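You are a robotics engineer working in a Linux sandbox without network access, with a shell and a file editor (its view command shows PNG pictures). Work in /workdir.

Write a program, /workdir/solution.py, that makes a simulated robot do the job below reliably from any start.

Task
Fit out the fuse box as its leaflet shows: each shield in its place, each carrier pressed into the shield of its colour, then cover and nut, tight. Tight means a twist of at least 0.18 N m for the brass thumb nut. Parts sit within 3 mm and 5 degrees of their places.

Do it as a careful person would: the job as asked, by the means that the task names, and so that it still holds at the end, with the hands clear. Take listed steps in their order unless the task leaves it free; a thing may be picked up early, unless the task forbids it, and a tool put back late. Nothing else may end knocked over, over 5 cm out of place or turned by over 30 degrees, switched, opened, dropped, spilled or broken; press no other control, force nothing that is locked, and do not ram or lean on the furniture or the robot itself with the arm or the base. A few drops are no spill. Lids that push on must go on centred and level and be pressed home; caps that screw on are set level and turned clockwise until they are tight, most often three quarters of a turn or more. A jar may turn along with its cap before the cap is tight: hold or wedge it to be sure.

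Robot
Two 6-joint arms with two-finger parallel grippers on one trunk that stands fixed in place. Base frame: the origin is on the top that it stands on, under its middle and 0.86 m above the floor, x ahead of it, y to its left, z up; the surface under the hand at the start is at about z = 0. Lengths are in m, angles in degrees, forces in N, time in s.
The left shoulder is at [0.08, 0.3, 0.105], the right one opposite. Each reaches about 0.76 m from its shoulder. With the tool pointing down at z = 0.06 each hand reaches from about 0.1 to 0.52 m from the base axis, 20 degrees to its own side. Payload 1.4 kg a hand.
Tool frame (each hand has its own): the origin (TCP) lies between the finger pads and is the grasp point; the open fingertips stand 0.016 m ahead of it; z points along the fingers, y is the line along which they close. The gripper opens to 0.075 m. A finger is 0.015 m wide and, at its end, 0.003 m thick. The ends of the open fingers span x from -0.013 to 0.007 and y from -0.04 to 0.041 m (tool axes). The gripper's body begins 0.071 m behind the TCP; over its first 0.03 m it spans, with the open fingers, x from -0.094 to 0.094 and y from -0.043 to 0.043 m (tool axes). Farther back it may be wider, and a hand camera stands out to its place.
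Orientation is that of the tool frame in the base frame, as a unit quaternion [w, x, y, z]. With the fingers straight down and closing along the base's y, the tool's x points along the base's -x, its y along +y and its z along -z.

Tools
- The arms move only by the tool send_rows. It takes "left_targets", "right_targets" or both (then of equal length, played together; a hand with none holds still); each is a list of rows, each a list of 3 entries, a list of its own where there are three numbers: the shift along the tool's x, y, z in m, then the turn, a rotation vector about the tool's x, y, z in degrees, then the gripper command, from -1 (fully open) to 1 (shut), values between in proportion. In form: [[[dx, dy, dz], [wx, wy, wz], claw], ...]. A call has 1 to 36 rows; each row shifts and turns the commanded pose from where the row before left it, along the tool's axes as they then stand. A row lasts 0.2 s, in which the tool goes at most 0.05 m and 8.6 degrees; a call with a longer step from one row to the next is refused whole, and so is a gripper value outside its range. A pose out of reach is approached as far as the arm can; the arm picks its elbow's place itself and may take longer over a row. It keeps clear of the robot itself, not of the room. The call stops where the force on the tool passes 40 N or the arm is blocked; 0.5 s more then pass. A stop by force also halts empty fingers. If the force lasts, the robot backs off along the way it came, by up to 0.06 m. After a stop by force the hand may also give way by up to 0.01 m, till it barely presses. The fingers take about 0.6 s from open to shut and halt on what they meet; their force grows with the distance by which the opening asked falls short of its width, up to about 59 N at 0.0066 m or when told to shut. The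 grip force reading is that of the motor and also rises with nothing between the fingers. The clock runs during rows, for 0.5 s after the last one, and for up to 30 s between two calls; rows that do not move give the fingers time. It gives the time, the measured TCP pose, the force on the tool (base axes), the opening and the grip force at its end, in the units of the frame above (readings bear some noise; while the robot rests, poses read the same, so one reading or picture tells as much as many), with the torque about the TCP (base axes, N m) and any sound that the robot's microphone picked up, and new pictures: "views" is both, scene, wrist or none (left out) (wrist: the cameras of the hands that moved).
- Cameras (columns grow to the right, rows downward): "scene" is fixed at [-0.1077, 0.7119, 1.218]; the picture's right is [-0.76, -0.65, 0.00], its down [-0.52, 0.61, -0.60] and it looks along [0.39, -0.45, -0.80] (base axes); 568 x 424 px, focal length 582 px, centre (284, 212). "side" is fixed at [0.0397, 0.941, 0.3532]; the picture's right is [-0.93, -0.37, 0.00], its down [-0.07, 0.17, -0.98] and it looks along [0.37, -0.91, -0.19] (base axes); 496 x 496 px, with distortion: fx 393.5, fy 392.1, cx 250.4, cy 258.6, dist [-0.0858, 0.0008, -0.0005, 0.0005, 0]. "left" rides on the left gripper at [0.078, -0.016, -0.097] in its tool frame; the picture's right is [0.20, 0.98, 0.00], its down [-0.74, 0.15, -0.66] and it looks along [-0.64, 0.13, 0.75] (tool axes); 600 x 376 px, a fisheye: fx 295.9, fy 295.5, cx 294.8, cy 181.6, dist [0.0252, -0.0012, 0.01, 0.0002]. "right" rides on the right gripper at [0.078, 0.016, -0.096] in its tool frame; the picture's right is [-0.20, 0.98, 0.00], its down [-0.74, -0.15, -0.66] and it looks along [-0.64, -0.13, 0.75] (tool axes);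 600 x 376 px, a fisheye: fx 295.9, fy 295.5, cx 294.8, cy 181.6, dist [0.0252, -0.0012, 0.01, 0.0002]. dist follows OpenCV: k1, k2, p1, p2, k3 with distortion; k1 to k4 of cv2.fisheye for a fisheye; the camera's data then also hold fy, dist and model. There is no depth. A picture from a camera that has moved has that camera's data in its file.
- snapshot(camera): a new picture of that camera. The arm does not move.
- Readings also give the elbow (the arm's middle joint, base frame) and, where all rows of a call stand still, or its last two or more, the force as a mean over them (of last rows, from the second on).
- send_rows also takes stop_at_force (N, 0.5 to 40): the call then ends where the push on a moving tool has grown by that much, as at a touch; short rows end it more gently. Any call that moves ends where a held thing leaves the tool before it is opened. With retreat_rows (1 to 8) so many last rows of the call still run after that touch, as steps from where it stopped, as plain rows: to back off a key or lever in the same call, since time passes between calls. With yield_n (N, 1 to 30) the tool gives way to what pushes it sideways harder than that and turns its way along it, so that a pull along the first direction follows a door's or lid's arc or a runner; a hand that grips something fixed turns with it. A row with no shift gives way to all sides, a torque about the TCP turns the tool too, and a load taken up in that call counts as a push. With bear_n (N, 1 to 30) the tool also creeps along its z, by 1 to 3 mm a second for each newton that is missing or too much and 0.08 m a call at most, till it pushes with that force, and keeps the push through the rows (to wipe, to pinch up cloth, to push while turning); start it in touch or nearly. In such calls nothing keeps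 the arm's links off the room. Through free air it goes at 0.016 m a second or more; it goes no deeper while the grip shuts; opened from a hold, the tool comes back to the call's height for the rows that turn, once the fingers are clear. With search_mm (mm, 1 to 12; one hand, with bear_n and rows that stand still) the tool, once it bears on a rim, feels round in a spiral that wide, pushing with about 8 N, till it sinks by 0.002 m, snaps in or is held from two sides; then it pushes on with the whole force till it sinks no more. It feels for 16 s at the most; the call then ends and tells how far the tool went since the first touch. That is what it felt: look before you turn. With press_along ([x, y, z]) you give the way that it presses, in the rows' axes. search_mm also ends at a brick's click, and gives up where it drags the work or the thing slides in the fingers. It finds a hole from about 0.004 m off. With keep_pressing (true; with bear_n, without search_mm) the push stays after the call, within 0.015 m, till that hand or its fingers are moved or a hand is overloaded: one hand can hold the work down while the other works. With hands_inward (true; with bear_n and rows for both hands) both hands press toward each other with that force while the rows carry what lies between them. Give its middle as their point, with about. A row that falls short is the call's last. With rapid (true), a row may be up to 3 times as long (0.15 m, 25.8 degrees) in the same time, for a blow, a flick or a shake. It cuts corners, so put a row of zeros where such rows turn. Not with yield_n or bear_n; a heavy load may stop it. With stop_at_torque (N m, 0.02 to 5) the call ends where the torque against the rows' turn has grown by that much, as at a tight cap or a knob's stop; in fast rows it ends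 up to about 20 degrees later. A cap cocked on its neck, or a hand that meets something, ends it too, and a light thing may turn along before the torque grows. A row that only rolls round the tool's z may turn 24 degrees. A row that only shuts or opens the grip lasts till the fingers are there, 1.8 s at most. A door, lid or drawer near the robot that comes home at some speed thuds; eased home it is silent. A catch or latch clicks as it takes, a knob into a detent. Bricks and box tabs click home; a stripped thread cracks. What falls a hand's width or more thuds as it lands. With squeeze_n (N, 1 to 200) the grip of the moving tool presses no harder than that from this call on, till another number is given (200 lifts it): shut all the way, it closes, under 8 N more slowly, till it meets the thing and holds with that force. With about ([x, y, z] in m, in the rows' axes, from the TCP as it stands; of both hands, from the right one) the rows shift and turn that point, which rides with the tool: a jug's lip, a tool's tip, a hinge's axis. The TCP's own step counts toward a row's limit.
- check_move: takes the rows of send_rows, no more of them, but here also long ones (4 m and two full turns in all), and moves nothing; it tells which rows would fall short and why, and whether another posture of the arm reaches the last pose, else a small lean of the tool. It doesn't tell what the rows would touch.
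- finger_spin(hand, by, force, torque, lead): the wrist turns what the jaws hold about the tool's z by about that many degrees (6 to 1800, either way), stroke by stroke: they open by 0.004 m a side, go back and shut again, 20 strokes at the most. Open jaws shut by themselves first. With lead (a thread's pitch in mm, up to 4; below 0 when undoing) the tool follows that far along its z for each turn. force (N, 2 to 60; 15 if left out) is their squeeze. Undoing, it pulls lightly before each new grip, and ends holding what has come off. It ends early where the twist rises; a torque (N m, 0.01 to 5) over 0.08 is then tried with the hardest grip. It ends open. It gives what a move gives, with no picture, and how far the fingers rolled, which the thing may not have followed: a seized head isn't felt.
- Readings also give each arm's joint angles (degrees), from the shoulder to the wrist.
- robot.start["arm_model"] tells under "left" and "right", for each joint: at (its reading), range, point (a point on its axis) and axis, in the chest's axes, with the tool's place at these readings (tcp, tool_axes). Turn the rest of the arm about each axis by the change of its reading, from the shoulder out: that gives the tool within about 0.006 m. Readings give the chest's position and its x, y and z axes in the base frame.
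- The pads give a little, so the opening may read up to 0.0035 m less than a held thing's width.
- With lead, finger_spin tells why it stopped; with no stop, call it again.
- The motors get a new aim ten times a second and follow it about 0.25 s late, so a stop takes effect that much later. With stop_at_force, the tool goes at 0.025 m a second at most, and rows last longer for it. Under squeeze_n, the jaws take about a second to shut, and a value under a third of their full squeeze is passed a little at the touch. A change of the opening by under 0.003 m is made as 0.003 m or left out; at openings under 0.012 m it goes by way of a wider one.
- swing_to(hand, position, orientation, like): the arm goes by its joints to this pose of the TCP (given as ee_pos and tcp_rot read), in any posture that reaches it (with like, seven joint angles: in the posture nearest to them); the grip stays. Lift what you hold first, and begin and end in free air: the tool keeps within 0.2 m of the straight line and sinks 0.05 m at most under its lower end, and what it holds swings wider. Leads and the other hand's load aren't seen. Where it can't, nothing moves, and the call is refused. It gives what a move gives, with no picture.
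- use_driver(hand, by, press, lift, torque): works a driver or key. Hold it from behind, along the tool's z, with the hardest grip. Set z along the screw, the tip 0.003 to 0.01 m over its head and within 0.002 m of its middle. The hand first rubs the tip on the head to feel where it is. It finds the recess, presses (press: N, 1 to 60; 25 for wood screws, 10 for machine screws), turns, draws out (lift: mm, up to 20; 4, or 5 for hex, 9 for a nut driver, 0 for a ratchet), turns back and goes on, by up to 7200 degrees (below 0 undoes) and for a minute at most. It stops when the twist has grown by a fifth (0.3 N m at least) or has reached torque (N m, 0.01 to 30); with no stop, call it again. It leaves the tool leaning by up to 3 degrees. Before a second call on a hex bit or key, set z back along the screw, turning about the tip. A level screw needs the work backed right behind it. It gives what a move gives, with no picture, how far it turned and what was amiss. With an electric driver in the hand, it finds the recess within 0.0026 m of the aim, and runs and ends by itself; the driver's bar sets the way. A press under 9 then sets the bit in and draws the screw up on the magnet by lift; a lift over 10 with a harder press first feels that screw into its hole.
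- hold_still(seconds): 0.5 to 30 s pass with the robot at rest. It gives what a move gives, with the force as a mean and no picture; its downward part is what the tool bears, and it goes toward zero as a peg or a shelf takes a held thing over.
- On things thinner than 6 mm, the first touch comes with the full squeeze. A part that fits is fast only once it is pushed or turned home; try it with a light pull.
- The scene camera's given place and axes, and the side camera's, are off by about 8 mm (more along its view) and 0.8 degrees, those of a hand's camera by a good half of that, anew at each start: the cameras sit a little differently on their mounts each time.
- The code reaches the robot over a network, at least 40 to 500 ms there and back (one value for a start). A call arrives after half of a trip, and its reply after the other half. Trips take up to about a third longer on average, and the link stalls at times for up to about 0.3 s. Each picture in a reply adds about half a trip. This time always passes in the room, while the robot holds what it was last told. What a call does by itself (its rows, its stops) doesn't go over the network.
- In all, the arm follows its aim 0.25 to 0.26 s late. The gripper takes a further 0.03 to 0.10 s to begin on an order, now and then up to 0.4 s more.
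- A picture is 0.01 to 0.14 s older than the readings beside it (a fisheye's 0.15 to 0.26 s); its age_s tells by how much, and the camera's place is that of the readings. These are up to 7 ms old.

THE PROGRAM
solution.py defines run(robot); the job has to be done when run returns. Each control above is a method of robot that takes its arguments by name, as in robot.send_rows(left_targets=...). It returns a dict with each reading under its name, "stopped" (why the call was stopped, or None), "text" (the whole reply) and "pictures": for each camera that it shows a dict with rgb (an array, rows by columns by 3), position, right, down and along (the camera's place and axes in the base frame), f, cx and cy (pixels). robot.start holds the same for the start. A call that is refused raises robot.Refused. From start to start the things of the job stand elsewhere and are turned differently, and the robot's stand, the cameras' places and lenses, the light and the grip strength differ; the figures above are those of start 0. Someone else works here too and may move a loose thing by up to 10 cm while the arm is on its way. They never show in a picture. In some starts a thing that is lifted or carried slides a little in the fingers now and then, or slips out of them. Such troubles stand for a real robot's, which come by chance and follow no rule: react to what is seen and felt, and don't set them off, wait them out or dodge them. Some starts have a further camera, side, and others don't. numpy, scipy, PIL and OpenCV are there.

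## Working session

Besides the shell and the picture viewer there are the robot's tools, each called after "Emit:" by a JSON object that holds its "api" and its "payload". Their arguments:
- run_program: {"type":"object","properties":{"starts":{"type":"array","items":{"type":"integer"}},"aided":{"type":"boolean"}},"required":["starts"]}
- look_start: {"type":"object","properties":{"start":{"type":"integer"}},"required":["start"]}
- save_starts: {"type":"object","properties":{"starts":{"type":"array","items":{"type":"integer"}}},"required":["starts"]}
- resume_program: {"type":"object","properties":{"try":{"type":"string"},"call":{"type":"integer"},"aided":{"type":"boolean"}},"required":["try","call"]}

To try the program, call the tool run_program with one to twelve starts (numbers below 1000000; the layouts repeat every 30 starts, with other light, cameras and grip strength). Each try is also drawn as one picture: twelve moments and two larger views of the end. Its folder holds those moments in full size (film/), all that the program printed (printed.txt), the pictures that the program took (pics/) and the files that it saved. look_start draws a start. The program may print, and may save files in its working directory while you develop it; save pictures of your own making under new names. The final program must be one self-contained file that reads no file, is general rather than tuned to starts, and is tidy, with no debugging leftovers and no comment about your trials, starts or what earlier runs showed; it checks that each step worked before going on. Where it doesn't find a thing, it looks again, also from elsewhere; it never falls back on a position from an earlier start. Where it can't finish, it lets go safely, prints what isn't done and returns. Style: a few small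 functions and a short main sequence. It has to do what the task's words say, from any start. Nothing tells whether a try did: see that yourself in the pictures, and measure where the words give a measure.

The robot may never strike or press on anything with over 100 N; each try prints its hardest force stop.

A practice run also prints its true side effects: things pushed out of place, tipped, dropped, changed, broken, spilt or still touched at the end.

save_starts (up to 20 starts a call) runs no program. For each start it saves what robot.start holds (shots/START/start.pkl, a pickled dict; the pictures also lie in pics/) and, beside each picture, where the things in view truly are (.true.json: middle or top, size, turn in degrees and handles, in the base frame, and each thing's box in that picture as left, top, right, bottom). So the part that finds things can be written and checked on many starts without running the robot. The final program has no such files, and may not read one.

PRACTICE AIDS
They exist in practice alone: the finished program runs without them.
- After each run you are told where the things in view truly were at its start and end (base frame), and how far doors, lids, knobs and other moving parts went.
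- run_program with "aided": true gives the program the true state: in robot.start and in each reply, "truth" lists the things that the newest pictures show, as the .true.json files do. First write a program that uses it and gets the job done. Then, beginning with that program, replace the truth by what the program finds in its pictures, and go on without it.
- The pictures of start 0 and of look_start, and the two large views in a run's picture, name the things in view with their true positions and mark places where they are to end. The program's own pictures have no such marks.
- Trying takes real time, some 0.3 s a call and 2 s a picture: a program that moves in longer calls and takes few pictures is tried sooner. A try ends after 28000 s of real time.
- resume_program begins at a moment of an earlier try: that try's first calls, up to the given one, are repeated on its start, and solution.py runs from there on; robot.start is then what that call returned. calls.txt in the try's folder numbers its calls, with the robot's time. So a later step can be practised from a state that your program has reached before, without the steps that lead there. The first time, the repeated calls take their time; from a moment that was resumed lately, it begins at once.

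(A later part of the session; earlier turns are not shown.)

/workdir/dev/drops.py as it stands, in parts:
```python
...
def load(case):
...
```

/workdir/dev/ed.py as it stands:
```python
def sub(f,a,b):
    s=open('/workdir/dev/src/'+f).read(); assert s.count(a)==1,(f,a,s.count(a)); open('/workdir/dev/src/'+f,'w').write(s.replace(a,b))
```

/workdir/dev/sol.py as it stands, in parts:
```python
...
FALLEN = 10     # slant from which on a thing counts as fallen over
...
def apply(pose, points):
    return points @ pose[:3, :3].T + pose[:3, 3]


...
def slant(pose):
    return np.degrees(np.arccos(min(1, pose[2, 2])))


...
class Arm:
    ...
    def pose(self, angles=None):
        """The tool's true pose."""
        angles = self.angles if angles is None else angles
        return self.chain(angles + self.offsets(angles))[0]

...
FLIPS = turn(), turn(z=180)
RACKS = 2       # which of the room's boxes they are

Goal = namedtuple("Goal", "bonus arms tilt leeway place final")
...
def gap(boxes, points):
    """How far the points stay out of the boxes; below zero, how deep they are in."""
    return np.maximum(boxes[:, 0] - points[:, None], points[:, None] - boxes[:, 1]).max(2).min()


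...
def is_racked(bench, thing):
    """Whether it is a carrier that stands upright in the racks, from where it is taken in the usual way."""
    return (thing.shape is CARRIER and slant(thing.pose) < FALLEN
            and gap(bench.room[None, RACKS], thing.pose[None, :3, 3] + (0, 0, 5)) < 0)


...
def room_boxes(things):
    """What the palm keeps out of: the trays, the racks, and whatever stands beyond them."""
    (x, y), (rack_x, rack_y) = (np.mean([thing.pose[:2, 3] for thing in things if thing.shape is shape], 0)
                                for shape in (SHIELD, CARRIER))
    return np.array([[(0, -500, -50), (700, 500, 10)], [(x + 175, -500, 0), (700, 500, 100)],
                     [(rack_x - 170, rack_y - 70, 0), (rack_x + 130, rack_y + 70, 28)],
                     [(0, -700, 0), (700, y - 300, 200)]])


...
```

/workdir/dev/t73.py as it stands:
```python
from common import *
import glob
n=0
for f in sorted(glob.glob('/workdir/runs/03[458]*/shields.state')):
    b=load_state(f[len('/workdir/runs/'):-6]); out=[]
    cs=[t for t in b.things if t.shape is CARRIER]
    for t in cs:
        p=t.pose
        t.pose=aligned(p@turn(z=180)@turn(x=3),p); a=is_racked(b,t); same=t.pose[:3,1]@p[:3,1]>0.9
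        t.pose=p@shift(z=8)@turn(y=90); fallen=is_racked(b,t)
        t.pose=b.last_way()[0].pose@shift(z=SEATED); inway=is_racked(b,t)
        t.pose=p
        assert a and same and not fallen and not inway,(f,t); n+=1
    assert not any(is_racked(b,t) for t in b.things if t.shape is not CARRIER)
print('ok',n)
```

```bash
cd /workdir/dev; python - <<'E'
from ed import sub
sub('g_fallen.py','''RACKS = 2       # which of the room's boxes they are
''','')
sub('g_fallen.py','''    return (thing.shape is CARRIER and slant(thing.pose) < FALLEN
            and gap(bench.room[None, RACKS], thing.pose[None, :3, 3] + (0, 0, 5)) < 0)
''','''    racks, blades = bench.room[:1], apply(thing.pose, np.array([(0, 0, 5)]))
    return thing.shape is CARRIER and slant(thing.pose) < FALLEN and gap(racks, blades) < 0
''')
sub('g_fallen.py','''    """What the palm keeps out of: the trays, the racks, and whatever stands beyond them."""''','''    """What the palm keeps out of: the racks, the trays, and whatever stands beyond them."""''')
sub('g_fallen.py','''    return np.array([[(0, -500, -50), (700, 500, 10)], [(x + 175, -500, 0), (700, 500, 100)],
                     [(rack_x - 170, rack_y - 70, 0), (rack_x + 130, rack_y + 70, 28)],
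                     [(0, -700, 0), (700, y - 300, 200)]])''','''    return np.array([[(rack_x - 170, rack_y - 70, 0), (rack_x + 130, rack_y + 70, 28)],
                     [(0, -500, -50), (700, 500, 10)], [(x + 175, -500, 0), (700, 500, 100)],
                     [(0, -700, 0), (700, y - 300, 200)]])''')
E
./build.sh; sed -i 's/out=\[\]$/out=[]; b.room=room_boxes([t for t in load_state(f[len("\/workdir\/runs\/"):-13]+"survey").things])/' t73.py; OMP_NUM_THREADS=1 python t73.py
cp sol.py ../solution.py; cp sol.py sol_040.py; rm -rf src_040; cp -r src src_040; cd ..; python -m py_compile solution.py && echo compiled; grep -nE "note\(|show\(|DEV|save_state|PENALTY|RACKS|truth|pickle" solution.py; awk 'length>120' solution.py | wc -l; diff dev/sol_039.py solution.py
```

```text
ok 159
compiled
0
865c865
<             free = [Thing(shape, colour, shift(280, 200 if shape in (BASE, COVER) else -150))]
---
>             free = [Thing(shape, colour, flat(280, 200 if shape in (BASE, COVER) else -150, 0, -90))]
1131a1132,1136
> def aligned(pose, like):
>     """The pose, or its twin half a turn round, whichever has its long axis the way that the other pose has."""
>     return max((pose @ flip for flip in FLIPS), key=lambda twin: twin[:3, 1] @ like[:3, 1])
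> 
> 
1208a1214,1219
> def is_racked(bench, thing):
>     """Whether it is a carrier that stands upright in the racks, from where it is taken in the usual way."""
>     racks, blades = bench.room[:1], apply(thing.pose, np.array([(0, 0, 5)]))
>     return thing.shape is CARRIER and slant(thing.pose) < FALLEN and gap(racks, blades) < 0
> 
> 
1222c1233,1234
<             thing.pose, thing.astray = best[1], True
---
>             thing.pose = aligned(best[1], thing.pose)
>             thing.astray = not is_racked(bench, thing)
1228c1240
<     """What the palm keeps out of: the trays, the racks, and whatever stands beyond them."""
---
>     """What the palm keeps out of: the racks, the trays, and whatever stands beyond them."""
1231,1232c1243,1244
<     return np.array([[(0, -500, -50), (700, 500, 10)], [(x + 175, -500, 0), (700, 500, 100)],
<                      [(rack_x - 170, rack_y - 70, 0), (rack_x + 130, rack_y + 70, 28)],
---
>     return np.array([[(rack_x - 170, rack_y - 70, 0), (rack_x + 130, rack_y + 70, 28)],
>                      [(0, -500, -50), (700, 500, 10)], [(x + 175, -500, 0), (700, 500, 100)],
1262c1274,1275
<             first = merit(bench, thing, pose @ grip, opening)
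---
>             reverses_print = shape is CARRIER and slant(lying) < 45 and flip is not FLIPS[0]
>             first = merit(bench, thing, pose @ grip, opening) - 3 * reverses_print
1295,1296c1308
<         if move.pose[:3, 1] @ thing.pose[:3, 1] < 0:
<             thing.pose = thing.pose @ turn(z=180)
---
>         thing.pose = aligned(thing.pose, move.pose)
```

Emit:
{"api": "run_program", "payload": {"starts": [1014,1020,1024,1025,1026,1027,1028,1029,1030,1031,1032,1033]}}

```text
start 1014: the program ran to its end; ended at 1360 s after 806 calls; force stops 0; side effects: none; picture: runs/040_start1014/film.png
truly, at the start (base frame, m): fuse box base middle [0.302, 0.192, 0.044], turned -89.0 degrees; red fuse shield middle [0.33, -0.063, 0.01], turned -90.0 degrees; yellow fuse shield middle [0.258, -0.008, 0.01], turned -90.0 degrees; white fuse shield middle [0.402, -0.063, 0.01], turned -90.0 degrees; blue fuse shield middle [0.402, -0.008, 0.01], turned -90.0 degrees; red fuse shield middle [0.258, -0.063, 0.01], turned -90.0 degrees; white fuse shield middle [0.33, -0.008, 0.01], turned -90.0 degrees; fuse box cover middle [0.469, 0.21, 0.023], turned -84.0 degrees; red fuse carrier middle [0.356, -0.179, 0.029], turned -94.0 degrees; yellow fuse carrier middle [0.432, -0.24, 0.029], turned -94.0 degrees; white fuse carrier middle [0.273, -0.229, 0.029], turned -94.0 degrees; blue fuse carrier middle [0.276, -0.174, 0.029], turned -94.0 degrees; red fuse carrier middle [0.436, -0.185, 0.029], turned -94.0 degrees; white fuse carrier middle [0.352, -0.234, 0.029], turned -94.0 degrees; brass thumb nut middle [0.218, -0.197, 0.011], turned -94.0 degrees; carrier tray middle [0.329, -0.205, 0.013], turned -94.0 degrees
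truly, at the end (base frame, m): fuse box base middle [0.302, 0.192, 0.044], turned -89.0 degrees; red fuse shield middle [0.317, 0.132, 0.042], turned -88.0 degrees; yellow fuse shield middle [0.314, 0.252, 0.042], turned -88.0 degrees; white fuse shield middle [0.318, 0.1, 0.042], turned -89.0 degrees; blue fuse shield middle [0.316, 0.164, 0.042], turned -89.0 degrees; red fuse shield middle [0.313, 0.284, 0.042], turned -89.0 degrees; white fuse shield middle [0.314, 0.22, 0.042], turned 91.0 degrees; fuse box cover middle [0.316, 0.191, 0.059], turned -88.0 degrees; red fuse carrier middle [0.313, 0.284, 0.051], turned -89.0 degrees; yellow fuse carrier middle [0.314, 0.252, 0.051], turned -89.0 degrees; white fuse carrier middle [0.315, 0.22, 0.051], turned -89.0 degrees; blue fuse carrier middle [0.317, 0.164, 0.051], turned -89.0 degrees; red fuse carrier middle [0.317, 0.132, 0.051], turned -89.0 degrees; white fuse carrier middle [0.318, 0.1, 0.051], turned -89.0 degrees; brass thumb nut middle [0.315, 0.192, 0.088], turned -100.0 degrees; kitchen scale tare button middle [0.234, 0.385, 0.019], slid to -0.0 (shut 0.0, open 0.002)
truly, parts that move: kitchen scale tare button slides from 0 (shut) to 2 (open) mm: -0 at the start, -0 to -0 on the way, -0 at the end
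Trying again: the white shield is no longer in the left hand.
Trying again: the fingers did not close well on the white shield.
Trying again: the red carrier is caught on an edge.
Trying again: the red carrier is caught on an edge.
Trying again: the red carrier is caught on an edge.
Trying again: the red carrier is caught on an edge.
Trying again: the nut is not where it should be.
The fuse box is fitted out.

start 1020: the program ran to its end; ended at 1142 s after 724 calls; force stops 0; side effects: none; picture: runs/040_start1020/film.png
truly, at the start (base frame, m): fuse box base middle [0.234, 0.183, 0.044], turned -91.0 degrees; red fuse shield middle [0.28, -0.063, 0.01], turned -90.0 degrees; yellow fuse shield middle [0.208, -0.008, 0.01], turned -90.0 degrees; white fuse shield middle [0.352, -0.063, 0.01], turned -90.0 degrees; blue fuse shield middle [0.352, -0.008, 0.01], turned -90.0 degrees; red fuse shield middle [0.208, -0.063, 0.01], turned -90.0 degrees; white fuse shield middle [0.28, -0.008, 0.01], turned -90.0 degrees; fuse box cover middle [0.416, 0.22, 0.023], turned -96.0 degrees; red fuse carrier middle [0.315, -0.167, 0.029], turned -90.0 degrees; yellow fuse carrier middle [0.395, -0.223, 0.029], turned -90.0 degrees; white fuse carrier middle [0.235, -0.223, 0.029], turned -90.0 degrees; blue fuse carrier middle [0.235, -0.167, 0.029], turned -90.0 degrees; red fuse carrier middle [0.395, -0.167, 0.029], turned -90.0 degrees; white fuse carrier middle [0.315, -0.223, 0.029], turned -90.0 degrees; brass thumb nut middle [0.178, -0.195, 0.011], turned -90.0 degrees; carrier tray middle [0.29, -0.195, 0.013], turned -90.0 degrees
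truly, at the end (base frame, m): fuse box base middle [0.234, 0.182, 0.044], turned -91.0 degrees; red fuse shield middle [0.246, 0.122, 0.042], turned -91.0 degrees; yellow fuse shield middle [0.249, 0.242, 0.042], turned -91.0 degrees; white fuse shield middle [0.245, 0.091, 0.042], turned -91.0 degrees; blue fuse shield middle [0.247, 0.154, 0.042], turned -91.0 degrees; red fuse shield middle [0.25, 0.274, 0.042], turned -91.0 degrees; white fuse shield middle [0.248, 0.21, 0.042], turned -91.0 degrees; fuse box cover middle [0.247, 0.183, 0.059], turned -92.0 degrees; red fuse carrier middle [0.25, 0.274, 0.051], turned -91.0 degrees; yellow fuse carrier middle [0.249, 0.242, 0.051], turned -91.0 degrees; blue fuse carrier middle [0.247, 0.154, 0.051], turned 89.0 degrees; red fuse carrier middle [0.246, 0.122, 0.051], turned -91.0 degrees; white fuse carrier middle [0.245, 0.09, 0.051], turned -91.0 degrees; brass thumb nut middle [0.247, 0.182, 0.088], turned -104.0 degrees; kitchen scale tare button middle [0.184, 0.385, 0.019], slid to -0.0 (shut 0.0, open 0.002); kitchen scale middle [0.27, 0.44, 0.009], turned -90.0 degrees
truly, parts that move: kitchen scale tare button slides from 0 (shut) to 2 (open) mm: -0 at the start, -0 to -0 on the way, -0 at the end
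Trying again: the blue carrier is no longer in the right hand.
Trying again: the blue carrier is not where it should be.
The fuse box is fitted out.

start 1024: the program ran to its end; ended at 1320 s after 725 calls; force stops 0; side effects: none; picture: runs/040_start1024/film.png
truly, at the start (base frame, m): fuse box base middle [0.312, 0.14, 0.044], turned -92.0 degrees; red fuse shield middle [0.33, -0.113, 0.01], turned -90.0 degrees; yellow fuse shield middle [0.258, -0.058, 0.01], turned -90.0 degrees; white fuse shield middle [0.402, -0.113, 0.01], turned -90.0 degrees; blue fuse shield middle [0.402, -0.058, 0.01], turned -90.0 degrees; red fuse shield middle [0.258, -0.113, 0.01], turned -90.0 degrees; white fuse shield middle [0.33, -0.058, 0.01], turned -90.0 degrees; fuse box cover middle [0.466, 0.164, 0.023], turned -82.0 degrees; red fuse carrier middle [0.332, -0.232, 0.029], turned -91.0 degrees; yellow fuse carrier middle [0.411, -0.288, 0.029], turned -91.0 degrees; white fuse carrier middle [0.251, -0.285, 0.029], turned -91.0 degrees; blue fuse carrier middle [0.252, -0.23, 0.029], turned -91.0 degrees; red fuse carrier middle [0.412, -0.233, 0.029], turned -91.0 degrees; white fuse carrier middle [0.331, -0.287, 0.029], turned -91.0 degrees; brass thumb nut middle [0.194, -0.257, 0.011], turned -91.0 degrees; carrier tray middle [0.306, -0.259, 0.013], turned -91.0 degrees
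truly, at the end (base frame, m): fuse box base middle [0.311, 0.14, 0.044], turned -93.0 degrees; red fuse shield middle [0.322, 0.079, 0.042], turned -93.0 degrees; yellow fuse shield middle [0.328, 0.199, 0.042], turned -92.0 degrees; white fuse shield middle [0.32, 0.047, 0.042], turned -92.0 degrees; blue fuse shield middle [0.323, 0.111, 0.042], turned -93.0 degrees; red fuse shield middle [0.329, 0.231, 0.042], turned -93.0 degrees; white fuse shield middle [0.326, 0.167, 0.042], turned -92.0 degrees; fuse box cover middle [0.324, 0.138, 0.059], turned -93.0 degrees; red fuse carrier middle [0.328, 0.231, 0.051], turned -93.0 degrees; yellow fuse carrier middle [0.328, 0.199, 0.051], turned -93.0 degrees; white fuse carrier middle [0.326, 0.167, 0.051], turned -93.0 degrees; blue fuse carrier middle [0.323, 0.111, 0.051], turned -93.0 degrees; red fuse carrier middle [0.322, 0.079, 0.051], turned -93.0 degrees; white fuse carrier middle [0.32, 0.047, 0.051], turned -93.0 degrees; brass thumb nut middle [0.325, 0.139, 0.088], turned -106.0 degrees; kitchen scale tare button middle [0.234, 0.335, 0.019], slid to -0.0 (shut 0.0, open 0.002)
truly, parts that move: kitchen scale tare button slides from 0 (shut) to 2 (open) mm: -0 at the start, -0 to -0 on the way, -0 at the end
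Trying again: the white shield is not where it should be.
Trying again: the red carrier is caught on an edge.
Trying again: the red carrier is caught on an edge.
Trying again: the red carrier is caught on an edge.
Trying again: the white carrier is caught on an edge.
The fuse box is fitted out.

start 1025: the program ran to its end; ended at 1184 s after 713 calls; force stops 0; side effects: none; picture: runs/040_start1025/film.png
truly, at the start (base frame, m): fuse box base middle [0.304, 0.137, 0.044], turned -95.0 degrees; red fuse shield middle [0.33, -0.113, 0.01], turned -90.0 degrees; yellow fuse shield middle [0.258, -0.058, 0.01], turned -90.0 degrees; white fuse shield middle [0.402, -0.113, 0.01], turned -90.0 degrees; blue fuse shield middle [0.402, -0.058, 0.01], turned -90.0 degrees; red fuse shield middle [0.258, -0.113, 0.01], turned -90.0 degrees; white fuse shield middle [0.33, -0.058, 0.01], turned -90.0 degrees; fuse box cover middle [0.458, 0.15, 0.023], turned -87.0 degrees; red fuse carrier middle [0.388, -0.219, 0.029], turned -91.0 degrees; yellow fuse carrier middle [0.468, -0.275, 0.029], turned -91.0 degrees; white fuse carrier middle [0.308, -0.274, 0.029], turned -91.0 degrees; blue fuse carrier middle [0.308, -0.219, 0.029], turned -91.0 degrees; red fuse carrier middle [0.468, -0.22, 0.029], turned -91.0 degrees; white fuse carrier middle [0.388, -0.274, 0.029], turned -91.0 degrees; brass thumb nut middle [0.251, -0.245, 0.011], turned -91.0 degrees; carrier tray middle [0.363, -0.247, 0.013], turned -91.0 degrees
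truly, at the end (base frame, m): fuse box base middle [0.304, 0.137, 0.044], turned -95.0 degrees; red fuse shield middle [0.312, 0.076, 0.042], turned -95.0 degrees; yellow fuse shield middle [0.322, 0.195, 0.042], turned -95.0 degrees; white fuse shield middle [0.31, 0.044, 0.042], turned -95.0 degrees; blue fuse shield middle [0.315, 0.108, 0.042], turned -96.0 degrees; red fuse shield middle [0.325, 0.228, 0.042], turned -95.0 degrees; white fuse shield middle [0.319, 0.164, 0.042], turned -95.0 degrees; fuse box cover middle [0.316, 0.135, 0.059], turned -95.0 degrees; red fuse carrier middle [0.325, 0.227, 0.051], turned -95.0 degrees; yellow fuse carrier middle [0.322, 0.196, 0.051], turned -95.0 degrees; white fuse carrier middle [0.319, 0.164, 0.051], turned -95.0 degrees; blue fuse carrier middle [0.315, 0.108, 0.051], turned -95.0 degrees; red fuse carrier middle [0.312, 0.076, 0.051], turned -95.0 degrees; white fuse carrier middle [0.309, 0.044, 0.051], turned -95.0 degrees; brass thumb nut middle [0.317, 0.136, 0.088], turned -108.0 degrees; kitchen scale tare button middle [0.234, 0.335, 0.019], slid to -0.0 (shut 0.0, open 0.002)
truly, parts that move: kitchen scale tare button slides from 0 (shut) to 2 (open) mm: -0 at the start, -0 to -0 on the way, -0 at the end; peg jaw turns from 0 (shut) to 17 (open) degrees: -0 at the start, -0 to -0 on the way, -0 at the end
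Trying again: the white shield is not where it should be.
The fuse box is fitted out.

start 1026: the program ran to its end; ended at 945 s after 634 calls; force stops 0; side effects: none; picture: runs/040_start1026/film.png
truly, at the start (base frame, m): fuse box base middle [0.257, 0.189, 0.044], turned -87.0 degrees; red fuse shield middle [0.28, -0.063, 0.01], turned -90.0 degrees; yellow fuse shield middle [0.208, -0.008, 0.01], turned -90.0 degrees; white fuse shield middle [0.352, -0.063, 0.01], turned -90.0 degrees; blue fuse shield middle [0.352, -0.008, 0.01], turned -90.0 degrees; red fuse shield middle [0.208, -0.063, 0.01], turned -90.0 degrees; white fuse shield middle [0.28, -0.008, 0.01], turned -90.0 degrees; fuse box cover middle [0.404, 0.207, 0.023], turned -88.0 degrees; red fuse carrier middle [0.318, -0.174, 0.029], turned -93.0 degrees; yellow fuse carrier middle [0.395, -0.232, 0.029], turned -93.0 degrees; white fuse carrier middle [0.236, -0.225, 0.029], turned -93.0 degrees; blue fuse carrier middle [0.238, -0.17, 0.029], turned -93.0 degrees; red fuse carrier middle [0.398, -0.177, 0.029], turned -93.0 degrees; white fuse carrier middle [0.315, -0.229, 0.029], turned -93.0 degrees; brass thumb nut middle [0.18, -0.195, 0.011], turned -93.0 degrees; carrier tray middle [0.292, -0.2, 0.013], turned -93.0 degrees
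truly, at the end (base frame, m): fuse box base middle [0.256, 0.189, 0.044], turned -87.0 degrees; red fuse shield middle [0.273, 0.129, 0.042], turned -87.0 degrees; yellow fuse shield middle [0.266, 0.25, 0.042], turned -87.0 degrees; white fuse shield middle [0.275, 0.097, 0.042], turned -87.0 degrees; blue fuse shield middle [0.272, 0.162, 0.042], turned -87.0 degrees; red fuse shield middle [0.265, 0.281, 0.042], turned -87.0 degrees; white fuse shield middle [0.269, 0.217, 0.042], turned -87.0 degrees; fuse box cover middle [0.27, 0.188, 0.059], turned -87.0 degrees; red fuse carrier middle [0.265, 0.281, 0.051], turned -87.0 degrees; yellow fuse carrier middle [0.267, 0.249, 0.051], turned -87.0 degrees; white fuse carrier middle [0.269, 0.218, 0.051], turned -87.0 degrees; blue fuse carrier middle [0.271, 0.162, 0.051], turned -87.0 degrees; red fuse carrier middle [0.273, 0.13, 0.051], turned -87.0 degrees; white fuse carrier middle [0.275, 0.098, 0.051], turned -87.0 degrees; brass thumb nut middle [0.27, 0.19, 0.088], turned -99.0 degrees; kitchen scale tare button middle [0.184, 0.385, 0.019], slid to -0.0 (shut 0.0, open 0.002)
truly, parts that move: kitchen scale tare button slides from 0 (shut) to 2 (open) mm: -0 at the start, -0 to -0 on the way, -0 at the end
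The fuse box is fitted out.

start 1027: the program ran to its end; ended at 1152 s after 701 calls; force stops 0; side effects: none; picture: runs/040_start1027/film.png
truly, at the start (base frame, m): fuse box base middle [0.242, 0.195, 0.044], turned -92.0 degrees; red fuse shield middle [0.28, -0.063, 0.01], turned -90.0 degrees; yellow fuse shield middle [0.208, -0.008, 0.01], turned -90.0 degrees; white fuse shield middle [0.352, -0.063, 0.01], turned -90.0 degrees; blue fuse shield middle [0.352, -0.008, 0.01], turned -90.0 degrees; red fuse shield middle [0.208, -0.063, 0.01], turned -90.0 degrees; white fuse shield middle [0.28, -0.008, 0.01], turned -90.0 degrees; fuse box cover middle [0.411, 0.206, 0.023], turned -90.0 degrees; red fuse carrier middle [0.315, -0.167, 0.029], turned -90.0 degrees; yellow fuse carrier middle [0.395, -0.223, 0.029], turned -90.0 degrees; white fuse carrier middle [0.235, -0.223, 0.029], turned -90.0 degrees; blue fuse carrier middle [0.235, -0.167, 0.029], turned -90.0 degrees; red fuse carrier middle [0.395, -0.167, 0.029], turned -90.0 degrees; white fuse carrier middle [0.315, -0.223, 0.029], turned -90.0 degrees; brass thumb nut middle [0.178, -0.195, 0.011], turned -90.0 degrees; carrier tray middle [0.29, -0.195, 0.013], turned -90.0 degrees
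truly, at the end (base frame, m): fuse box base middle [0.241, 0.193, 0.044], turned -92.0 degrees; red fuse shield middle [0.252, 0.133, 0.042], turned -92.0 degrees; yellow fuse shield middle [0.257, 0.253, 0.042], turned -92.0 degrees; white fuse shield middle [0.251, 0.101, 0.042], turned -92.0 degrees; blue fuse shield middle [0.254, 0.165, 0.042], turned -92.0 degrees; red fuse shield middle [0.259, 0.285, 0.042], turned -92.0 degrees; white fuse shield middle [0.256, 0.221, 0.042], turned -92.0 degrees; fuse box cover middle [0.255, 0.192, 0.059], turned -92.0 degrees; red fuse carrier middle [0.258, 0.285, 0.051], turned -92.0 degrees; yellow fuse carrier middle [0.257, 0.253, 0.051], turned -92.0 degrees; white fuse carrier middle [0.256, 0.221, 0.051], turned -92.0 degrees; blue fuse carrier middle [0.254, 0.165, 0.051], turned -92.0 degrees; red fuse carrier middle [0.252, 0.133, 0.051], turned -92.0 degrees; white fuse carrier middle [0.251, 0.101, 0.051], turned -92.0 degrees; brass thumb nut middle [0.254, 0.193, 0.088], turned -105.0 degrees; kitchen scale tare button middle [0.184, 0.385, 0.019], slid to -0.0 (shut 0.0, open 0.002)
truly, parts that move: kitchen scale tare button slides from 0 (shut) to 2 (open) mm: -0 at the start, -0 to -0 on the way, -0 at the end
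Trying again: the red shield is not where it should be.
Trying again: the white carrier is caught on an edge.
Trying again: the yellow carrier is caught on an edge.
Trying again: the yellow carrier is caught on an edge.
Trying again: the red carrier is caught on an edge.
The fuse box is fitted out.

start 1028: the program ran to its end; ended at 1160 s after 665 calls; force stops 0; side effects: none; picture: runs/040_start1028/film.png
truly, at the start (base frame, m): fuse box base middle [0.271, 0.194, 0.044], turned -81.0 degrees; red fuse shield middle [0.28, -0.063, 0.01], turned -90.0 degrees; yellow fuse shield middle [0.208, -0.008, 0.01], turned -90.0 degrees; white fuse shield middle [0.352, -0.063, 0.01], turned -90.0 degrees; blue fuse shield middle [0.352, -0.008, 0.01], turned -90.0 degrees; red fuse shield middle [0.208, -0.063, 0.01], turned -90.0 degrees; white fuse shield middle [0.28, -0.008, 0.01], turned -90.0 degrees; fuse box cover middle [0.395, 0.185, 0.023], turned -90.0 degrees; red fuse carrier middle [0.306, -0.174, 0.029], turned -90.0 degrees; yellow fuse carrier middle [0.386, -0.229, 0.029], turned -90.0 degrees; white fuse carrier middle [0.226, -0.228, 0.029], turned -90.0 degrees; blue fuse carrier middle [0.226, -0.173, 0.029], turned -90.0 degrees; red fuse carrier middle [0.386, -0.174, 0.029], turned -90.0 degrees; white fuse carrier middle [0.306, -0.229, 0.029], turned -90.0 degrees; brass thumb nut middle [0.169, -0.2, 0.011], turned -90.0 degrees; carrier tray middle [0.281, -0.201, 0.013], turned -90.0 degrees
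truly, at the end (base frame, m): fuse box base middle [0.27, 0.192, 0.044], turned -81.0 degrees; red fuse shield middle [0.292, 0.135, 0.042], turned -81.0 degrees; yellow fuse shield middle [0.274, 0.253, 0.042], turned -81.0 degrees; white fuse shield middle [0.298, 0.103, 0.042], turned -81.0 degrees; blue fuse shield middle [0.288, 0.166, 0.042], turned -81.0 degrees; red fuse shield middle [0.269, 0.285, 0.042], turned -81.0 degrees; white fuse shield middle [0.279, 0.222, 0.042], turned -81.0 degrees; fuse box cover middle [0.284, 0.193, 0.059], turned -81.0 degrees; red fuse carrier middle [0.269, 0.285, 0.051], turned -81.0 degrees; yellow fuse carrier middle [0.274, 0.253, 0.051], turned -81.0 degrees; white fuse carrier middle [0.279, 0.221, 0.051], turned -81.0 degrees; blue fuse carrier middle [0.287, 0.166, 0.051], turned -81.0 degrees; red fuse carrier middle [0.292, 0.135, 0.051], turned -81.0 degrees; white fuse carrier middle [0.298, 0.103, 0.051], turned -81.0 degrees; brass thumb nut middle [0.283, 0.194, 0.088], turned -95.0 degrees; kitchen scale tare button middle [0.184, 0.385, 0.019], slid to -0.0 (shut 0.0, open 0.002)
truly, parts that move: kitchen scale tare button slides from 0 (shut) to 2 (open) mm: -0 at the start, -0 to -0 on the way, -0 at the end
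Trying again: the red carrier is no longer in the left hand.
The fuse box is fitted out.

start 1029: the program ran to its end; ended at 1167 s after 675 calls; force stops 0; side effects: none; picture: runs/040_start1029/film.png
truly, at the start (base frame, m): fuse box base middle [0.273, 0.14, 0.044], turned -82.0 degrees; red fuse shield middle [0.33, -0.113, 0.01], turned -90.0 degrees; yellow fuse shield middle [0.258, -0.058, 0.01], turned -90.0 degrees; white fuse shield middle [0.402, -0.113, 0.01], turned -90.0 degrees; blue fuse shield middle [0.402, -0.058, 0.01], turned -90.0 degrees; red fuse shield middle [0.258, -0.113, 0.01], turned -90.0 degrees; white fuse shield middle [0.33, -0.058, 0.01], turned -90.0 degrees; fuse box cover middle [0.462, 0.147, 0.023], turned -90.0 degrees; red fuse carrier middle [0.367, -0.231, 0.029], turned -92.0 degrees; yellow fuse carrier middle [0.445, -0.288, 0.029], turned -92.0 degrees; white fuse carrier middle [0.285, -0.283, 0.029], turned -92.0 degrees; blue fuse carrier middle [0.287, -0.228, 0.029], turned -92.0 degrees; red fuse carrier middle [0.447, -0.234, 0.029], turned -92.0 degrees; white fuse carrier middle [0.365, -0.286, 0.029], turned -92.0 degrees; brass thumb nut middle [0.229, -0.254, 0.011], turned -92.0 degrees; carrier tray middle [0.341, -0.257, 0.013], turned -92.0 degrees
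truly, at the end (base frame, m): fuse box base middle [0.273, 0.14, 0.044], turned -82.0 degrees; red fuse shield middle [0.294, 0.083, 0.042], turned -82.0 degrees; yellow fuse shield middle [0.278, 0.202, 0.042], turned -82.0 degrees; white fuse shield middle [0.299, 0.051, 0.042], turned -82.0 degrees; blue fuse shield middle [0.29, 0.114, 0.042], turned -81.0 degrees; red fuse shield middle [0.273, 0.233, 0.042], turned -81.0 degrees; white fuse shield middle [0.282, 0.17, 0.042], turned -82.0 degrees; fuse box cover middle [0.286, 0.142, 0.059], turned -82.0 degrees; red fuse carrier middle [0.273, 0.233, 0.051], turned -82.0 degrees; yellow fuse carrier middle [0.278, 0.202, 0.051], turned -82.0 degrees; white fuse carrier middle [0.282, 0.17, 0.051], turned -82.0 degrees; blue fuse carrier middle [0.29, 0.115, 0.051], turned -82.0 degrees; red fuse carrier middle [0.294, 0.083, 0.051], turned -82.0 degrees; white fuse carrier middle [0.299, 0.051, 0.051], turned -82.0 degrees; brass thumb nut middle [0.286, 0.142, 0.088], turned -95.0 degrees; kitchen scale tare button middle [0.234, 0.335, 0.019], slid to -0.0 (shut 0.0, open 0.002)
truly, parts that move: kitchen scale tare button slides from 0 (shut) to 2 (open) mm: -0 at the start, -0 to -0 on the way, -0 at the end
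The fuse box is fitted out.

start 1030: the simulator could not run this start; take another

start 1031: the program ran to its end; ended at 1376 s after 730 calls; force stops 0; side effects: none; picture: runs/040_start1031/film.png
truly, at the start (base frame, m): fuse box base middle [0.324, 0.136, 0.044], turned -93.0 degrees; red fuse shield middle [0.33, -0.113, 0.01], turned -90.0 degrees; yellow fuse shield middle [0.258, -0.058, 0.01], turned -90.0 degrees; white fuse shield middle [0.402, -0.113, 0.01], turned -90.0 degrees; blue fuse shield middle [0.402, -0.058, 0.01], turned -90.0 degrees; red fuse shield middle [0.258, -0.113, 0.01], turned -90.0 degrees; white fuse shield middle [0.33, -0.058, 0.01], turned -90.0 degrees; fuse box cover middle [0.467, 0.146, 0.023], turned -87.0 degrees; red fuse carrier middle [0.354, -0.22, 0.029], turned -88.0 degrees; yellow fuse carrier middle [0.436, -0.272, 0.029], turned -88.0 degrees; white fuse carrier middle [0.276, -0.277, 0.029], turned -88.0 degrees; blue fuse carrier middle [0.274, -0.222, 0.029], turned -88.0 degrees; red fuse carrier middle [0.434, -0.217, 0.029], turned -88.0 degrees; white fuse carrier middle [0.356, -0.275, 0.029], turned -88.0 degrees; brass thumb nut middle [0.218, -0.251, 0.011], turned -88.0 degrees; carrier tray middle [0.33, -0.248, 0.013], turned -88.0 degrees
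truly, at the end (base frame, m): fuse box base middle [0.263, 0.163, 0.044], turned -92.0 degrees; red fuse shield middle [0.275, 0.103, 0.042], turned -92.0 degrees; yellow fuse shield middle [0.279, 0.223, 0.042], turned -92.0 degrees; white fuse shield middle [0.274, 0.071, 0.042], turned -92.0 degrees; blue fuse shield middle [0.276, 0.135, 0.042], turned -92.0 degrees; red fuse shield middle [0.279, 0.255, 0.042], turned -92.0 degrees; white fuse shield middle [0.278, 0.191, 0.042], turned -92.0 degrees; fuse box cover middle [0.276, 0.164, 0.059], turned -91.0 degrees; red fuse carrier middle [0.279, 0.255, 0.051], turned -92.0 degrees; yellow fuse carrier middle [0.278, 0.223, 0.051], turned -92.0 degrees; white fuse carrier middle [0.277, 0.191, 0.051], turned -92.0 degrees; blue fuse carrier middle [0.276, 0.135, 0.051], turned -92.0 degrees; red fuse carrier middle [0.275, 0.103, 0.051], turned -92.0 degrees; white fuse carrier middle [0.274, 0.071, 0.051], turned -92.0 degrees; brass thumb nut middle [0.276, 0.163, 0.088], turned -106.0 degrees; kitchen scale tare button middle [0.234, 0.335, 0.019], slid to -0.0 (shut 0.0, open 0.002)
truly, parts that move: kitchen scale tare button slides from 0 (shut) to 2 (open) mm: -0 at the start, -0 to -0 on the way, -0 at the end
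Trying again: the white carrier is caught on an edge.
Trying again: the red carrier is caught on an edge.
Trying again: the red carrier is caught on an edge.
Trying again: the red carrier is caught on an edge.
The fuse box is fitted out.

start 1032: the program ran to its end; ended at 976 s after 663 calls; force stops 0; side effects: none; picture: runs/040_start1032/film.png
truly, at the start (base frame, m): fuse box base middle [0.267, 0.187, 0.044], turned -88.0 degrees; red fuse shield middle [0.28, -0.063, 0.01], turned -90.0 degrees; yellow fuse shield middle [0.208, -0.008, 0.01], turned -90.0 degrees; white fuse shield middle [0.352, -0.063, 0.01], turned -90.0 degrees; blue fuse shield middle [0.352, -0.008, 0.01], turned -90.0 degrees; red fuse shield middle [0.208, -0.063, 0.01], turned -90.0 degrees; white fuse shield middle [0.28, -0.008, 0.01], turned -90.0 degrees; fuse box cover middle [0.406, 0.204, 0.023], turned -91.0 degrees; red fuse carrier middle [0.303, -0.178, 0.029], turned -89.0 degrees; yellow fuse carrier middle [0.384, -0.232, 0.029], turned -89.0 degrees; white fuse carrier middle [0.224, -0.233, 0.029], turned -89.0 degrees; blue fuse carrier middle [0.223, -0.178, 0.029], turned -89.0 degrees; red fuse carrier middle [0.383, -0.177, 0.029], turned -89.0 degrees; white fuse carrier middle [0.304, -0.233, 0.029], turned -89.0 degrees; brass thumb nut middle [0.166, -0.207, 0.011], turned -89.0 degrees; carrier tray middle [0.278, -0.205, 0.013], turned -89.0 degrees
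truly, at the end (base frame, m): fuse box base middle [0.266, 0.188, 0.044], turned -88.0 degrees; red fuse shield middle [0.282, 0.128, 0.042], turned -88.0 degrees; yellow fuse shield middle [0.277, 0.248, 0.042], turned -88.0 degrees; white fuse shield middle [0.283, 0.096, 0.042], turned -88.0 degrees; blue fuse shield middle [0.281, 0.16, 0.042], turned -88.0 degrees; red fuse shield middle [0.276, 0.28, 0.042], turned -88.0 degrees; white fuse shield middle [0.279, 0.216, 0.042], turned -88.0 degrees; fuse box cover middle [0.279, 0.187, 0.059], turned -88.0 degrees; red fuse carrier middle [0.277, 0.28, 0.051], turned -88.0 degrees; yellow fuse carrier middle [0.278, 0.248, 0.051], turned -88.0 degrees; white fuse carrier middle [0.279, 0.216, 0.051], turned -88.0 degrees; blue fuse carrier middle [0.281, 0.16, 0.051], turned -88.0 degrees; red fuse carrier middle [0.282, 0.128, 0.051], turned -88.0 degrees; white fuse carrier middle [0.284, 0.096, 0.051], turned -88.0 degrees; brass thumb nut middle [0.28, 0.188, 0.088], turned -115.0 degrees; kitchen scale tare button middle [0.184, 0.385, 0.019], slid to -0.0 (shut 0.0, open 0.002)
truly, parts that move: kitchen scale tare button slides from 0 (shut) to 2 (open) mm: -0 at the start, -0 to -0 on the way, -0 at the end
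The fuse box is fitted out.

start 1033: the program ran to its end; ended at 882 s after 479 calls; force stops 0; side effects: none; picture: runs/040_start1033/film.png
truly, at the start (base frame, m): fuse box base middle [0.211, 0.193, 0.044], turned -93.0 degrees; red fuse shield middle [0.28, -0.063, 0.01], turned -90.0 degrees; yellow fuse shield middle [0.208, -0.008, 0.01], turned -90.0 degrees; white fuse shield middle [0.352, -0.063, 0.01], turned -90.0 degrees; blue fuse shield middle [0.352, -0.008, 0.01], turned -90.0 degrees; red fuse shield middle [0.208, -0.063, 0.01], turned -90.0 degrees; white fuse shield middle [0.28, -0.008, 0.01], turned -90.0 degrees; fuse box cover middle [0.413, 0.21, 0.023], turned -89.0 degrees; red fuse carrier middle [0.31, -0.182, 0.029], turned -89.0 degrees; yellow fuse carrier middle [0.391, -0.235, 0.029], turned -89.0 degrees; white fuse carrier middle [0.231, -0.238, 0.029], turned -89.0 degrees; blue fuse carrier middle [0.23, -0.183, 0.029], turned -89.0 degrees; red fuse carrier middle [0.39, -0.18, 0.029], turned -89.0 degrees; white fuse carrier middle [0.311, -0.237, 0.029], turned -89.0 degrees; brass thumb nut middle [0.173, -0.211, 0.011], turned -89.0 degrees; carrier tray middle [0.285, -0.209, 0.013], turned -89.0 degrees
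truly, at the end (base frame, m): fuse box base middle [0.211, 0.193, 0.044], turned -93.0 degrees; red fuse shield middle [0.222, 0.133, 0.042], turned -93.0 degrees; yellow fuse shield middle [0.227, 0.252, 0.042], turned -93.0 degrees; white fuse shield middle [0.22, 0.1, 0.042], turned -93.0 degrees; blue fuse shield middle [0.223, 0.165, 0.042], turned -93.0 degrees; red fuse shield middle [0.228, 0.284, 0.042], turned -93.0 degrees; white fuse shield middle [0.225, 0.221, 0.042], turned -93.0 degrees; fuse box cover middle [0.413, 0.21, 0.023], turned -89.0 degrees; red fuse carrier middle [0.228, 0.284, 0.051], turned -93.0 degrees; yellow fuse carrier middle [0.227, 0.252, 0.051], turned -93.0 degrees; white fuse carrier middle [0.225, 0.22, 0.051], turned -93.0 degrees; blue fuse carrier middle [0.23, -0.183, 0.029], turned -89.0 degrees; red fuse carrier middle [-0.014, 0.074, 0.012], turned 111.0 degrees; white fuse carrier middle [0.311, -0.237, 0.029], turned -89.0 degrees; brass thumb nut middle [0.173, -0.211, 0.011], turned -89.0 degrees; kitchen scale tare button middle [0.184, 0.385, 0.019], slid to -0.0 (shut 0.0, open 0.002)
truly, parts that move: kitchen scale tare button slides from 0 (shut) to 2 (open) mm: -0 at the start, -0 to -0 on the way, -0 at the end; peg jaw turns from 0 (shut) to 17 (open) degrees: -0 at the start, -0 to -0 on the way, -0 at the end
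Trying again: the yellow shield is no longer in the left hand.
Trying again: the red carrier is caught on an edge.
Trying again: the red carrier is caught on an edge.
Trying again: the red carrier is no longer in the left hand.
Stopped: the red carrier is nowhere to be seen.
Not done: carrier 4, carrier 5, carrier 6, cover, nut.
```

```bash
cd /workdir; cmp solution.py dev/sol_040.py && echo same; ls runs/040_start1033/film; python - <<'E'
import glob,json,os,numpy as np
fs=sorted(glob.glob('/workdir/runs/040_start1033/pics/*.json'),key=lambda f:int(os.path.basename(f).split('_')[0]))
for f in fs:
    n=int(os.path.basename(f).split('_')[0]); j=json.load(open(f))
    if n>385: print(os.path.basename(f),np.round(j['position'],3),np.round(j['along'],2))
E
sed -n 385,425p runs/040_start1033/calls.txt | tr '\n' ';'
```

```text
same
00_0s.png
01_27s.png
02_91s.png
03_116s.png
04_151s.png
05_217s.png
06_270s.png
07_375s.png
08_465s.png
09_574s.png
10_796s.png
11_882s.png
395_right.json [ 0.37  -0.271  0.171] [ 0.2   0.78 -0.6 ]
398_right.json [ 0.365 -0.269  0.157] [ 0.19  0.77 -0.61]
406_right.json [0.182 0.023 0.193] [ 0.22  0.8  -0.56]
409_right.json [0.177 0.022 0.188] [ 0.22  0.8  -0.56]
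417_right.json [0.175 0.022 0.2  ] [ 0.22  0.8  -0.56]
420_right.json [0.177 0.021 0.191] [ 0.22  0.81 -0.55]
430_left.json [0.217 0.189 0.206] [ 0.05 -0.64 -0.77]
433_left.json [0.215 0.189 0.198] [ 0.04 -0.64 -0.77]
443_left.json [0.163 0.186 0.236] [ 0.48 -0.39 -0.79]
445_left.json [0.108 0.126 0.224] [ 0.59  0.15 -0.79]
447_left.json [0.164 0.243 0.222] [ 0.32 -0.54 -0.78]
449_left.json [0.2   0.031 0.218] [ 0.03  0.65 -0.76]
452_left.json [0.256 0.261 0.23 ] [ 0.11 -0.64 -0.76]
454_left.json [0.149 0.208 0.261] [ 0.61  0.02 -0.79]
457_right.json [ 0.23  -0.036  0.19 ] [ 0.23  0.89 -0.38]
460_left.json [0.222 0.185 0.263] [ 0.59  0.14 -0.79]
464_right.json [ 0.175 -0.02   0.204] [ 0.7   0.53 -0.48]
467_left.json [0.292 0.142 0.204] [ 0.12 -0.76 -0.64]
469_left.json [0.217 0.052 0.227] [ 0.64 -0.12 -0.76]
471_left.json [0.247 0.364 0.229] [ 0.22 -0.62 -0.75]
473_left.json [0.322 0.223 0.232] [ 0.6   0.12 -0.79]
476_right.json [ 0.287 -0.172  0.199] [ 0.17  0.84 -0.51]
479_right.json [ 0.199 -0.072  0.224] [ 0.29 -0.6  -0.75]
481_right.json [ 0.348 -0.062  0.227] [ 0.07 -0.65 -0.76]
483_right.json [ 0.101 -0.176  0.215] [ 0.72  0.01 -0.7 ]
485_right.json [ 0.281 -0.261  0.212] [ 0.18  0.73 -0.66]
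487_right.json [ 0.197 -0.185  0.221] [ 0.72  0.01 -0.69]
489_right.json [ 0.298 -0.174  0.222] [ 0.72 -0.12 -0.69]
492_left.json [0.312 0.264 0.243] [-0.12 -0.66 -0.74]
494_left.json [0.174 0.24  0.269] [ 0.63 -0.23 -0.74]
498_right.json [ 0.225 -0.018  0.207] [ 0.52  0.77 -0.37]
501_left.json [0.237 0.217 0.264] [ 0.71 -0.12 -0.69]
504_right.json [0.189 0.013 0.216] [ 0.83  0.27 -0.48]
507_left.json [0.354 0.143 0.22 ] [-0.15 -0.77 -0.63]
509_left.json [0.249 0.085 0.234] [ 0.62 -0.37 -0.69]
511_left.json [0.301 0.372 0.241] [-0.   -0.68 -0.73]
514_left.json [0.334 0.256 0.232] [ 0.72 -0.12 -0.68]
517_right.json [ 0.283 -0.16   0.215] [ 0.45  0.75 -0.5 ]
519_right.json [ 0.258 -0.067  0.242] [ 0.06 -0.64 -0.76]
521_right.json [ 0.138 -0.148  0.232] [ 0.68 -0.22 -0.7 ]
523_right.json [ 0.281 -0.25   0.224] [ 0.42  0.64 -0.65]
525_right.json [ 0.233 -0.158  0.237] [ 0.68 -0.22 -0.7 ]
527_right.json [ 0.335 -0.148  0.236] [ 0.64 -0.33 -0.69]
385 623.6 s send_rows;386 628.6 s send_rows;387 629.5 s send_rows;388 630.6 s send_rows;389 631.5 s send_rows;390 632.5 s send_rows;391 633.5 s send_rows;392 634.8 s send_rows;393 636.0 s send_rows;394 637.3 s send_rows;395 638.8 s send_rows;396 639.7 s swing_to;397 641.4 s send_rows;398 644.5 s send_rows;399 645.5 s send_rows;400 650.9 s send_rows;401 651.9 s send_rows;402 655.1 s send_rows;403 656.1 s send_rows;404 661.2 s send_rows;405 662.1 s send_rows;406 675.8 s send_rows;407 676.7 s send_rows;408 683.0 s send_rows;409 684.0 s send_rows;410 691.7 s send_rows;411 695.5 s send_rows;412 696.4 s send_rows;413 701.7 s send_rows;414 704.5 s send_rows;415 705.4 s send_rows;416 711.2 s send_rows;417 714.8 s send_rows;418 715.7 s send_rows;419 720.9 s send_rows;420 725.2 s send_rows;421 726.2 s send_rows;422 729.5 s send_rows;423 730.4 s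 send_rows;424 733.5 s send_rows;425 734.4 s send_rows;
```

View /workdir/runs/040_start1033/film.png

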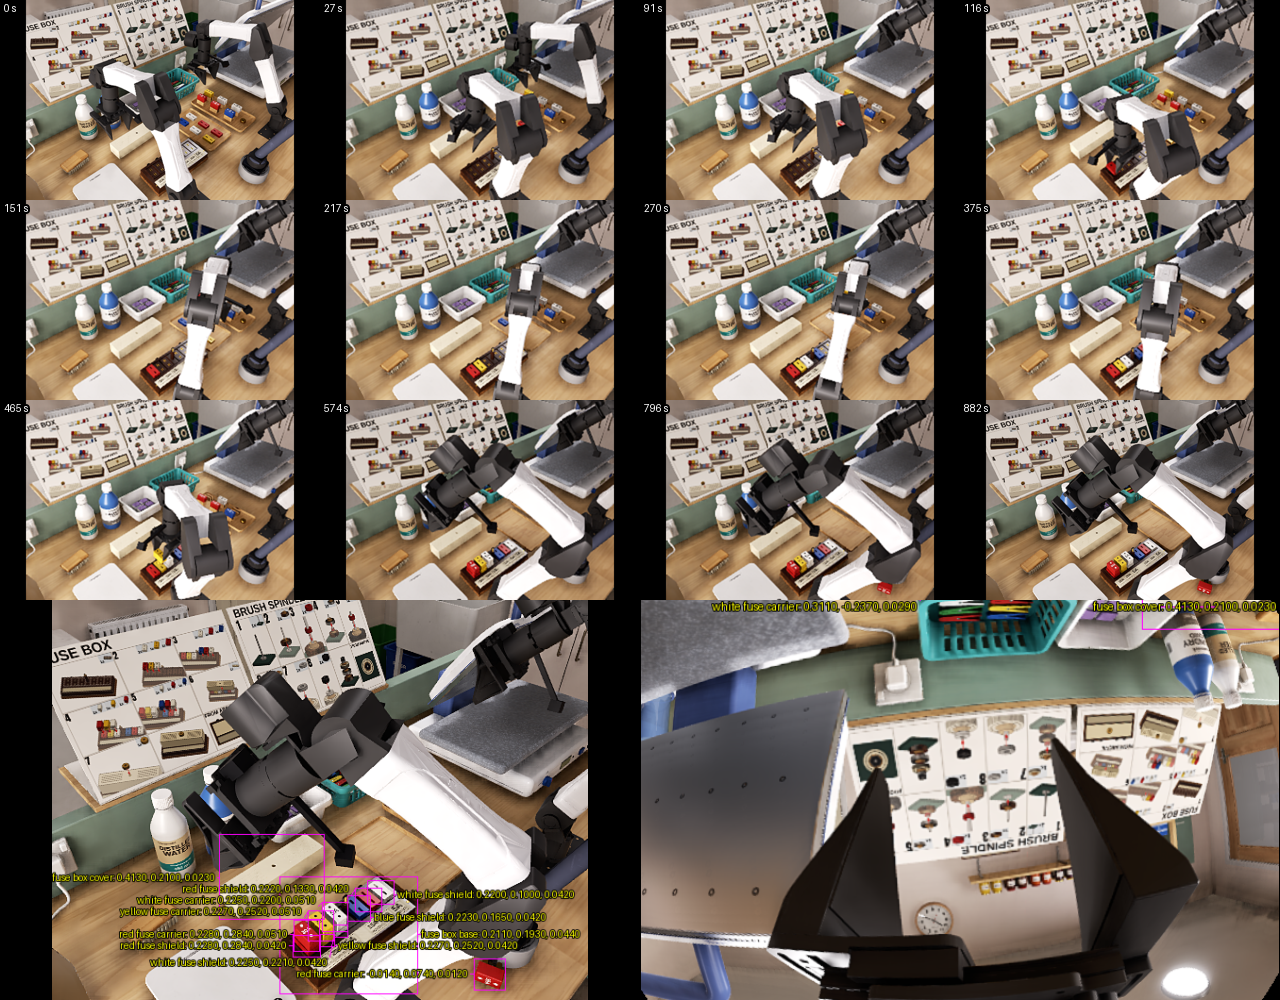

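Emit:
{"api": "run_program", "payload": {"starts": [1034]}}

```text
start 1034: the program ran to its end; ended at 1137 s after 680 calls; force stops 0; side effects: none; picture: runs/041_start1034/film.png
truly, at the start (base frame, m): fuse box base middle [0.245, 0.145, 0.044], turned -96.0 degrees; red fuse shield middle [0.28, -0.113, 0.01], turned -90.0 degrees; yellow fuse shield middle [0.208, -0.058, 0.01], turned -90.0 degrees; white fuse shield middle [0.352, -0.113, 0.01], turned -90.0 degrees; blue fuse shield middle [0.352, -0.058, 0.01], turned -90.0 degrees; red fuse shield middle [0.208, -0.113, 0.01], turned -90.0 degrees; white fuse shield middle [0.28, -0.058, 0.01], turned -90.0 degrees; fuse box cover middle [0.42, 0.158, 0.023], turned -85.0 degrees; red fuse carrier middle [0.318, -0.224, 0.029], turned -90.0 degrees; yellow fuse carrier middle [0.397, -0.279, 0.029], turned -90.0 degrees; white fuse carrier middle [0.237, -0.278, 0.029], turned -90.0 degrees; blue fuse carrier middle [0.238, -0.223, 0.029], turned -90.0 degrees; red fuse carrier middle [0.398, -0.224, 0.029], turned -90.0 degrees; white fuse carrier middle [0.317, -0.279, 0.029], turned -90.0 degrees; brass thumb nut middle [0.181, -0.25, 0.011], turned -90.0 degrees; carrier tray middle [0.293, -0.251, 0.013], turned -90.0 degrees
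truly, at the end (base frame, m): fuse box base middle [0.244, 0.144, 0.044], turned -96.0 degrees; red fuse shield middle [0.251, 0.082, 0.042], turned -97.0 degrees; yellow fuse shield middle [0.264, 0.202, 0.042], turned -96.0 degrees; white fuse shield middle [0.248, 0.051, 0.042], turned -96.0 degrees; blue fuse shield middle [0.255, 0.114, 0.042], turned -96.0 degrees; red fuse shield middle [0.268, 0.234, 0.042], turned -96.0 degrees; white fuse shield middle [0.261, 0.17, 0.042], turned -96.0 degrees; fuse box cover middle [0.257, 0.142, 0.059], turned -96.0 degrees; red fuse carrier middle [0.268, 0.234, 0.051], turned -96.0 degrees; yellow fuse carrier middle [0.264, 0.202, 0.051], turned -96.0 degrees; white fuse carrier middle [0.261, 0.17, 0.051], turned -96.0 degrees; blue fuse carrier middle [0.255, 0.114, 0.051], turned -96.0 degrees; red fuse carrier middle [0.251, 0.082, 0.051], turned -96.0 degrees; white fuse carrier middle [0.248, 0.051, 0.051], turned -96.0 degrees; brass thumb nut middle [0.258, 0.142, 0.088], turned -109.0 degrees; kitchen scale tare button middle [0.184, 0.335, 0.019], slid to -0.0 (shut 0.0, open 0.002)
truly, parts that move: kitchen scale tare button slides from 0 (shut) to 2 (open) mm: -0 at the start, -0 to -0 on the way, -0 at the end
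Trying again: the white shield is not where it should be.
Trying again: the white shield is no longer in the left hand.
The fuse box is fitted out.
```

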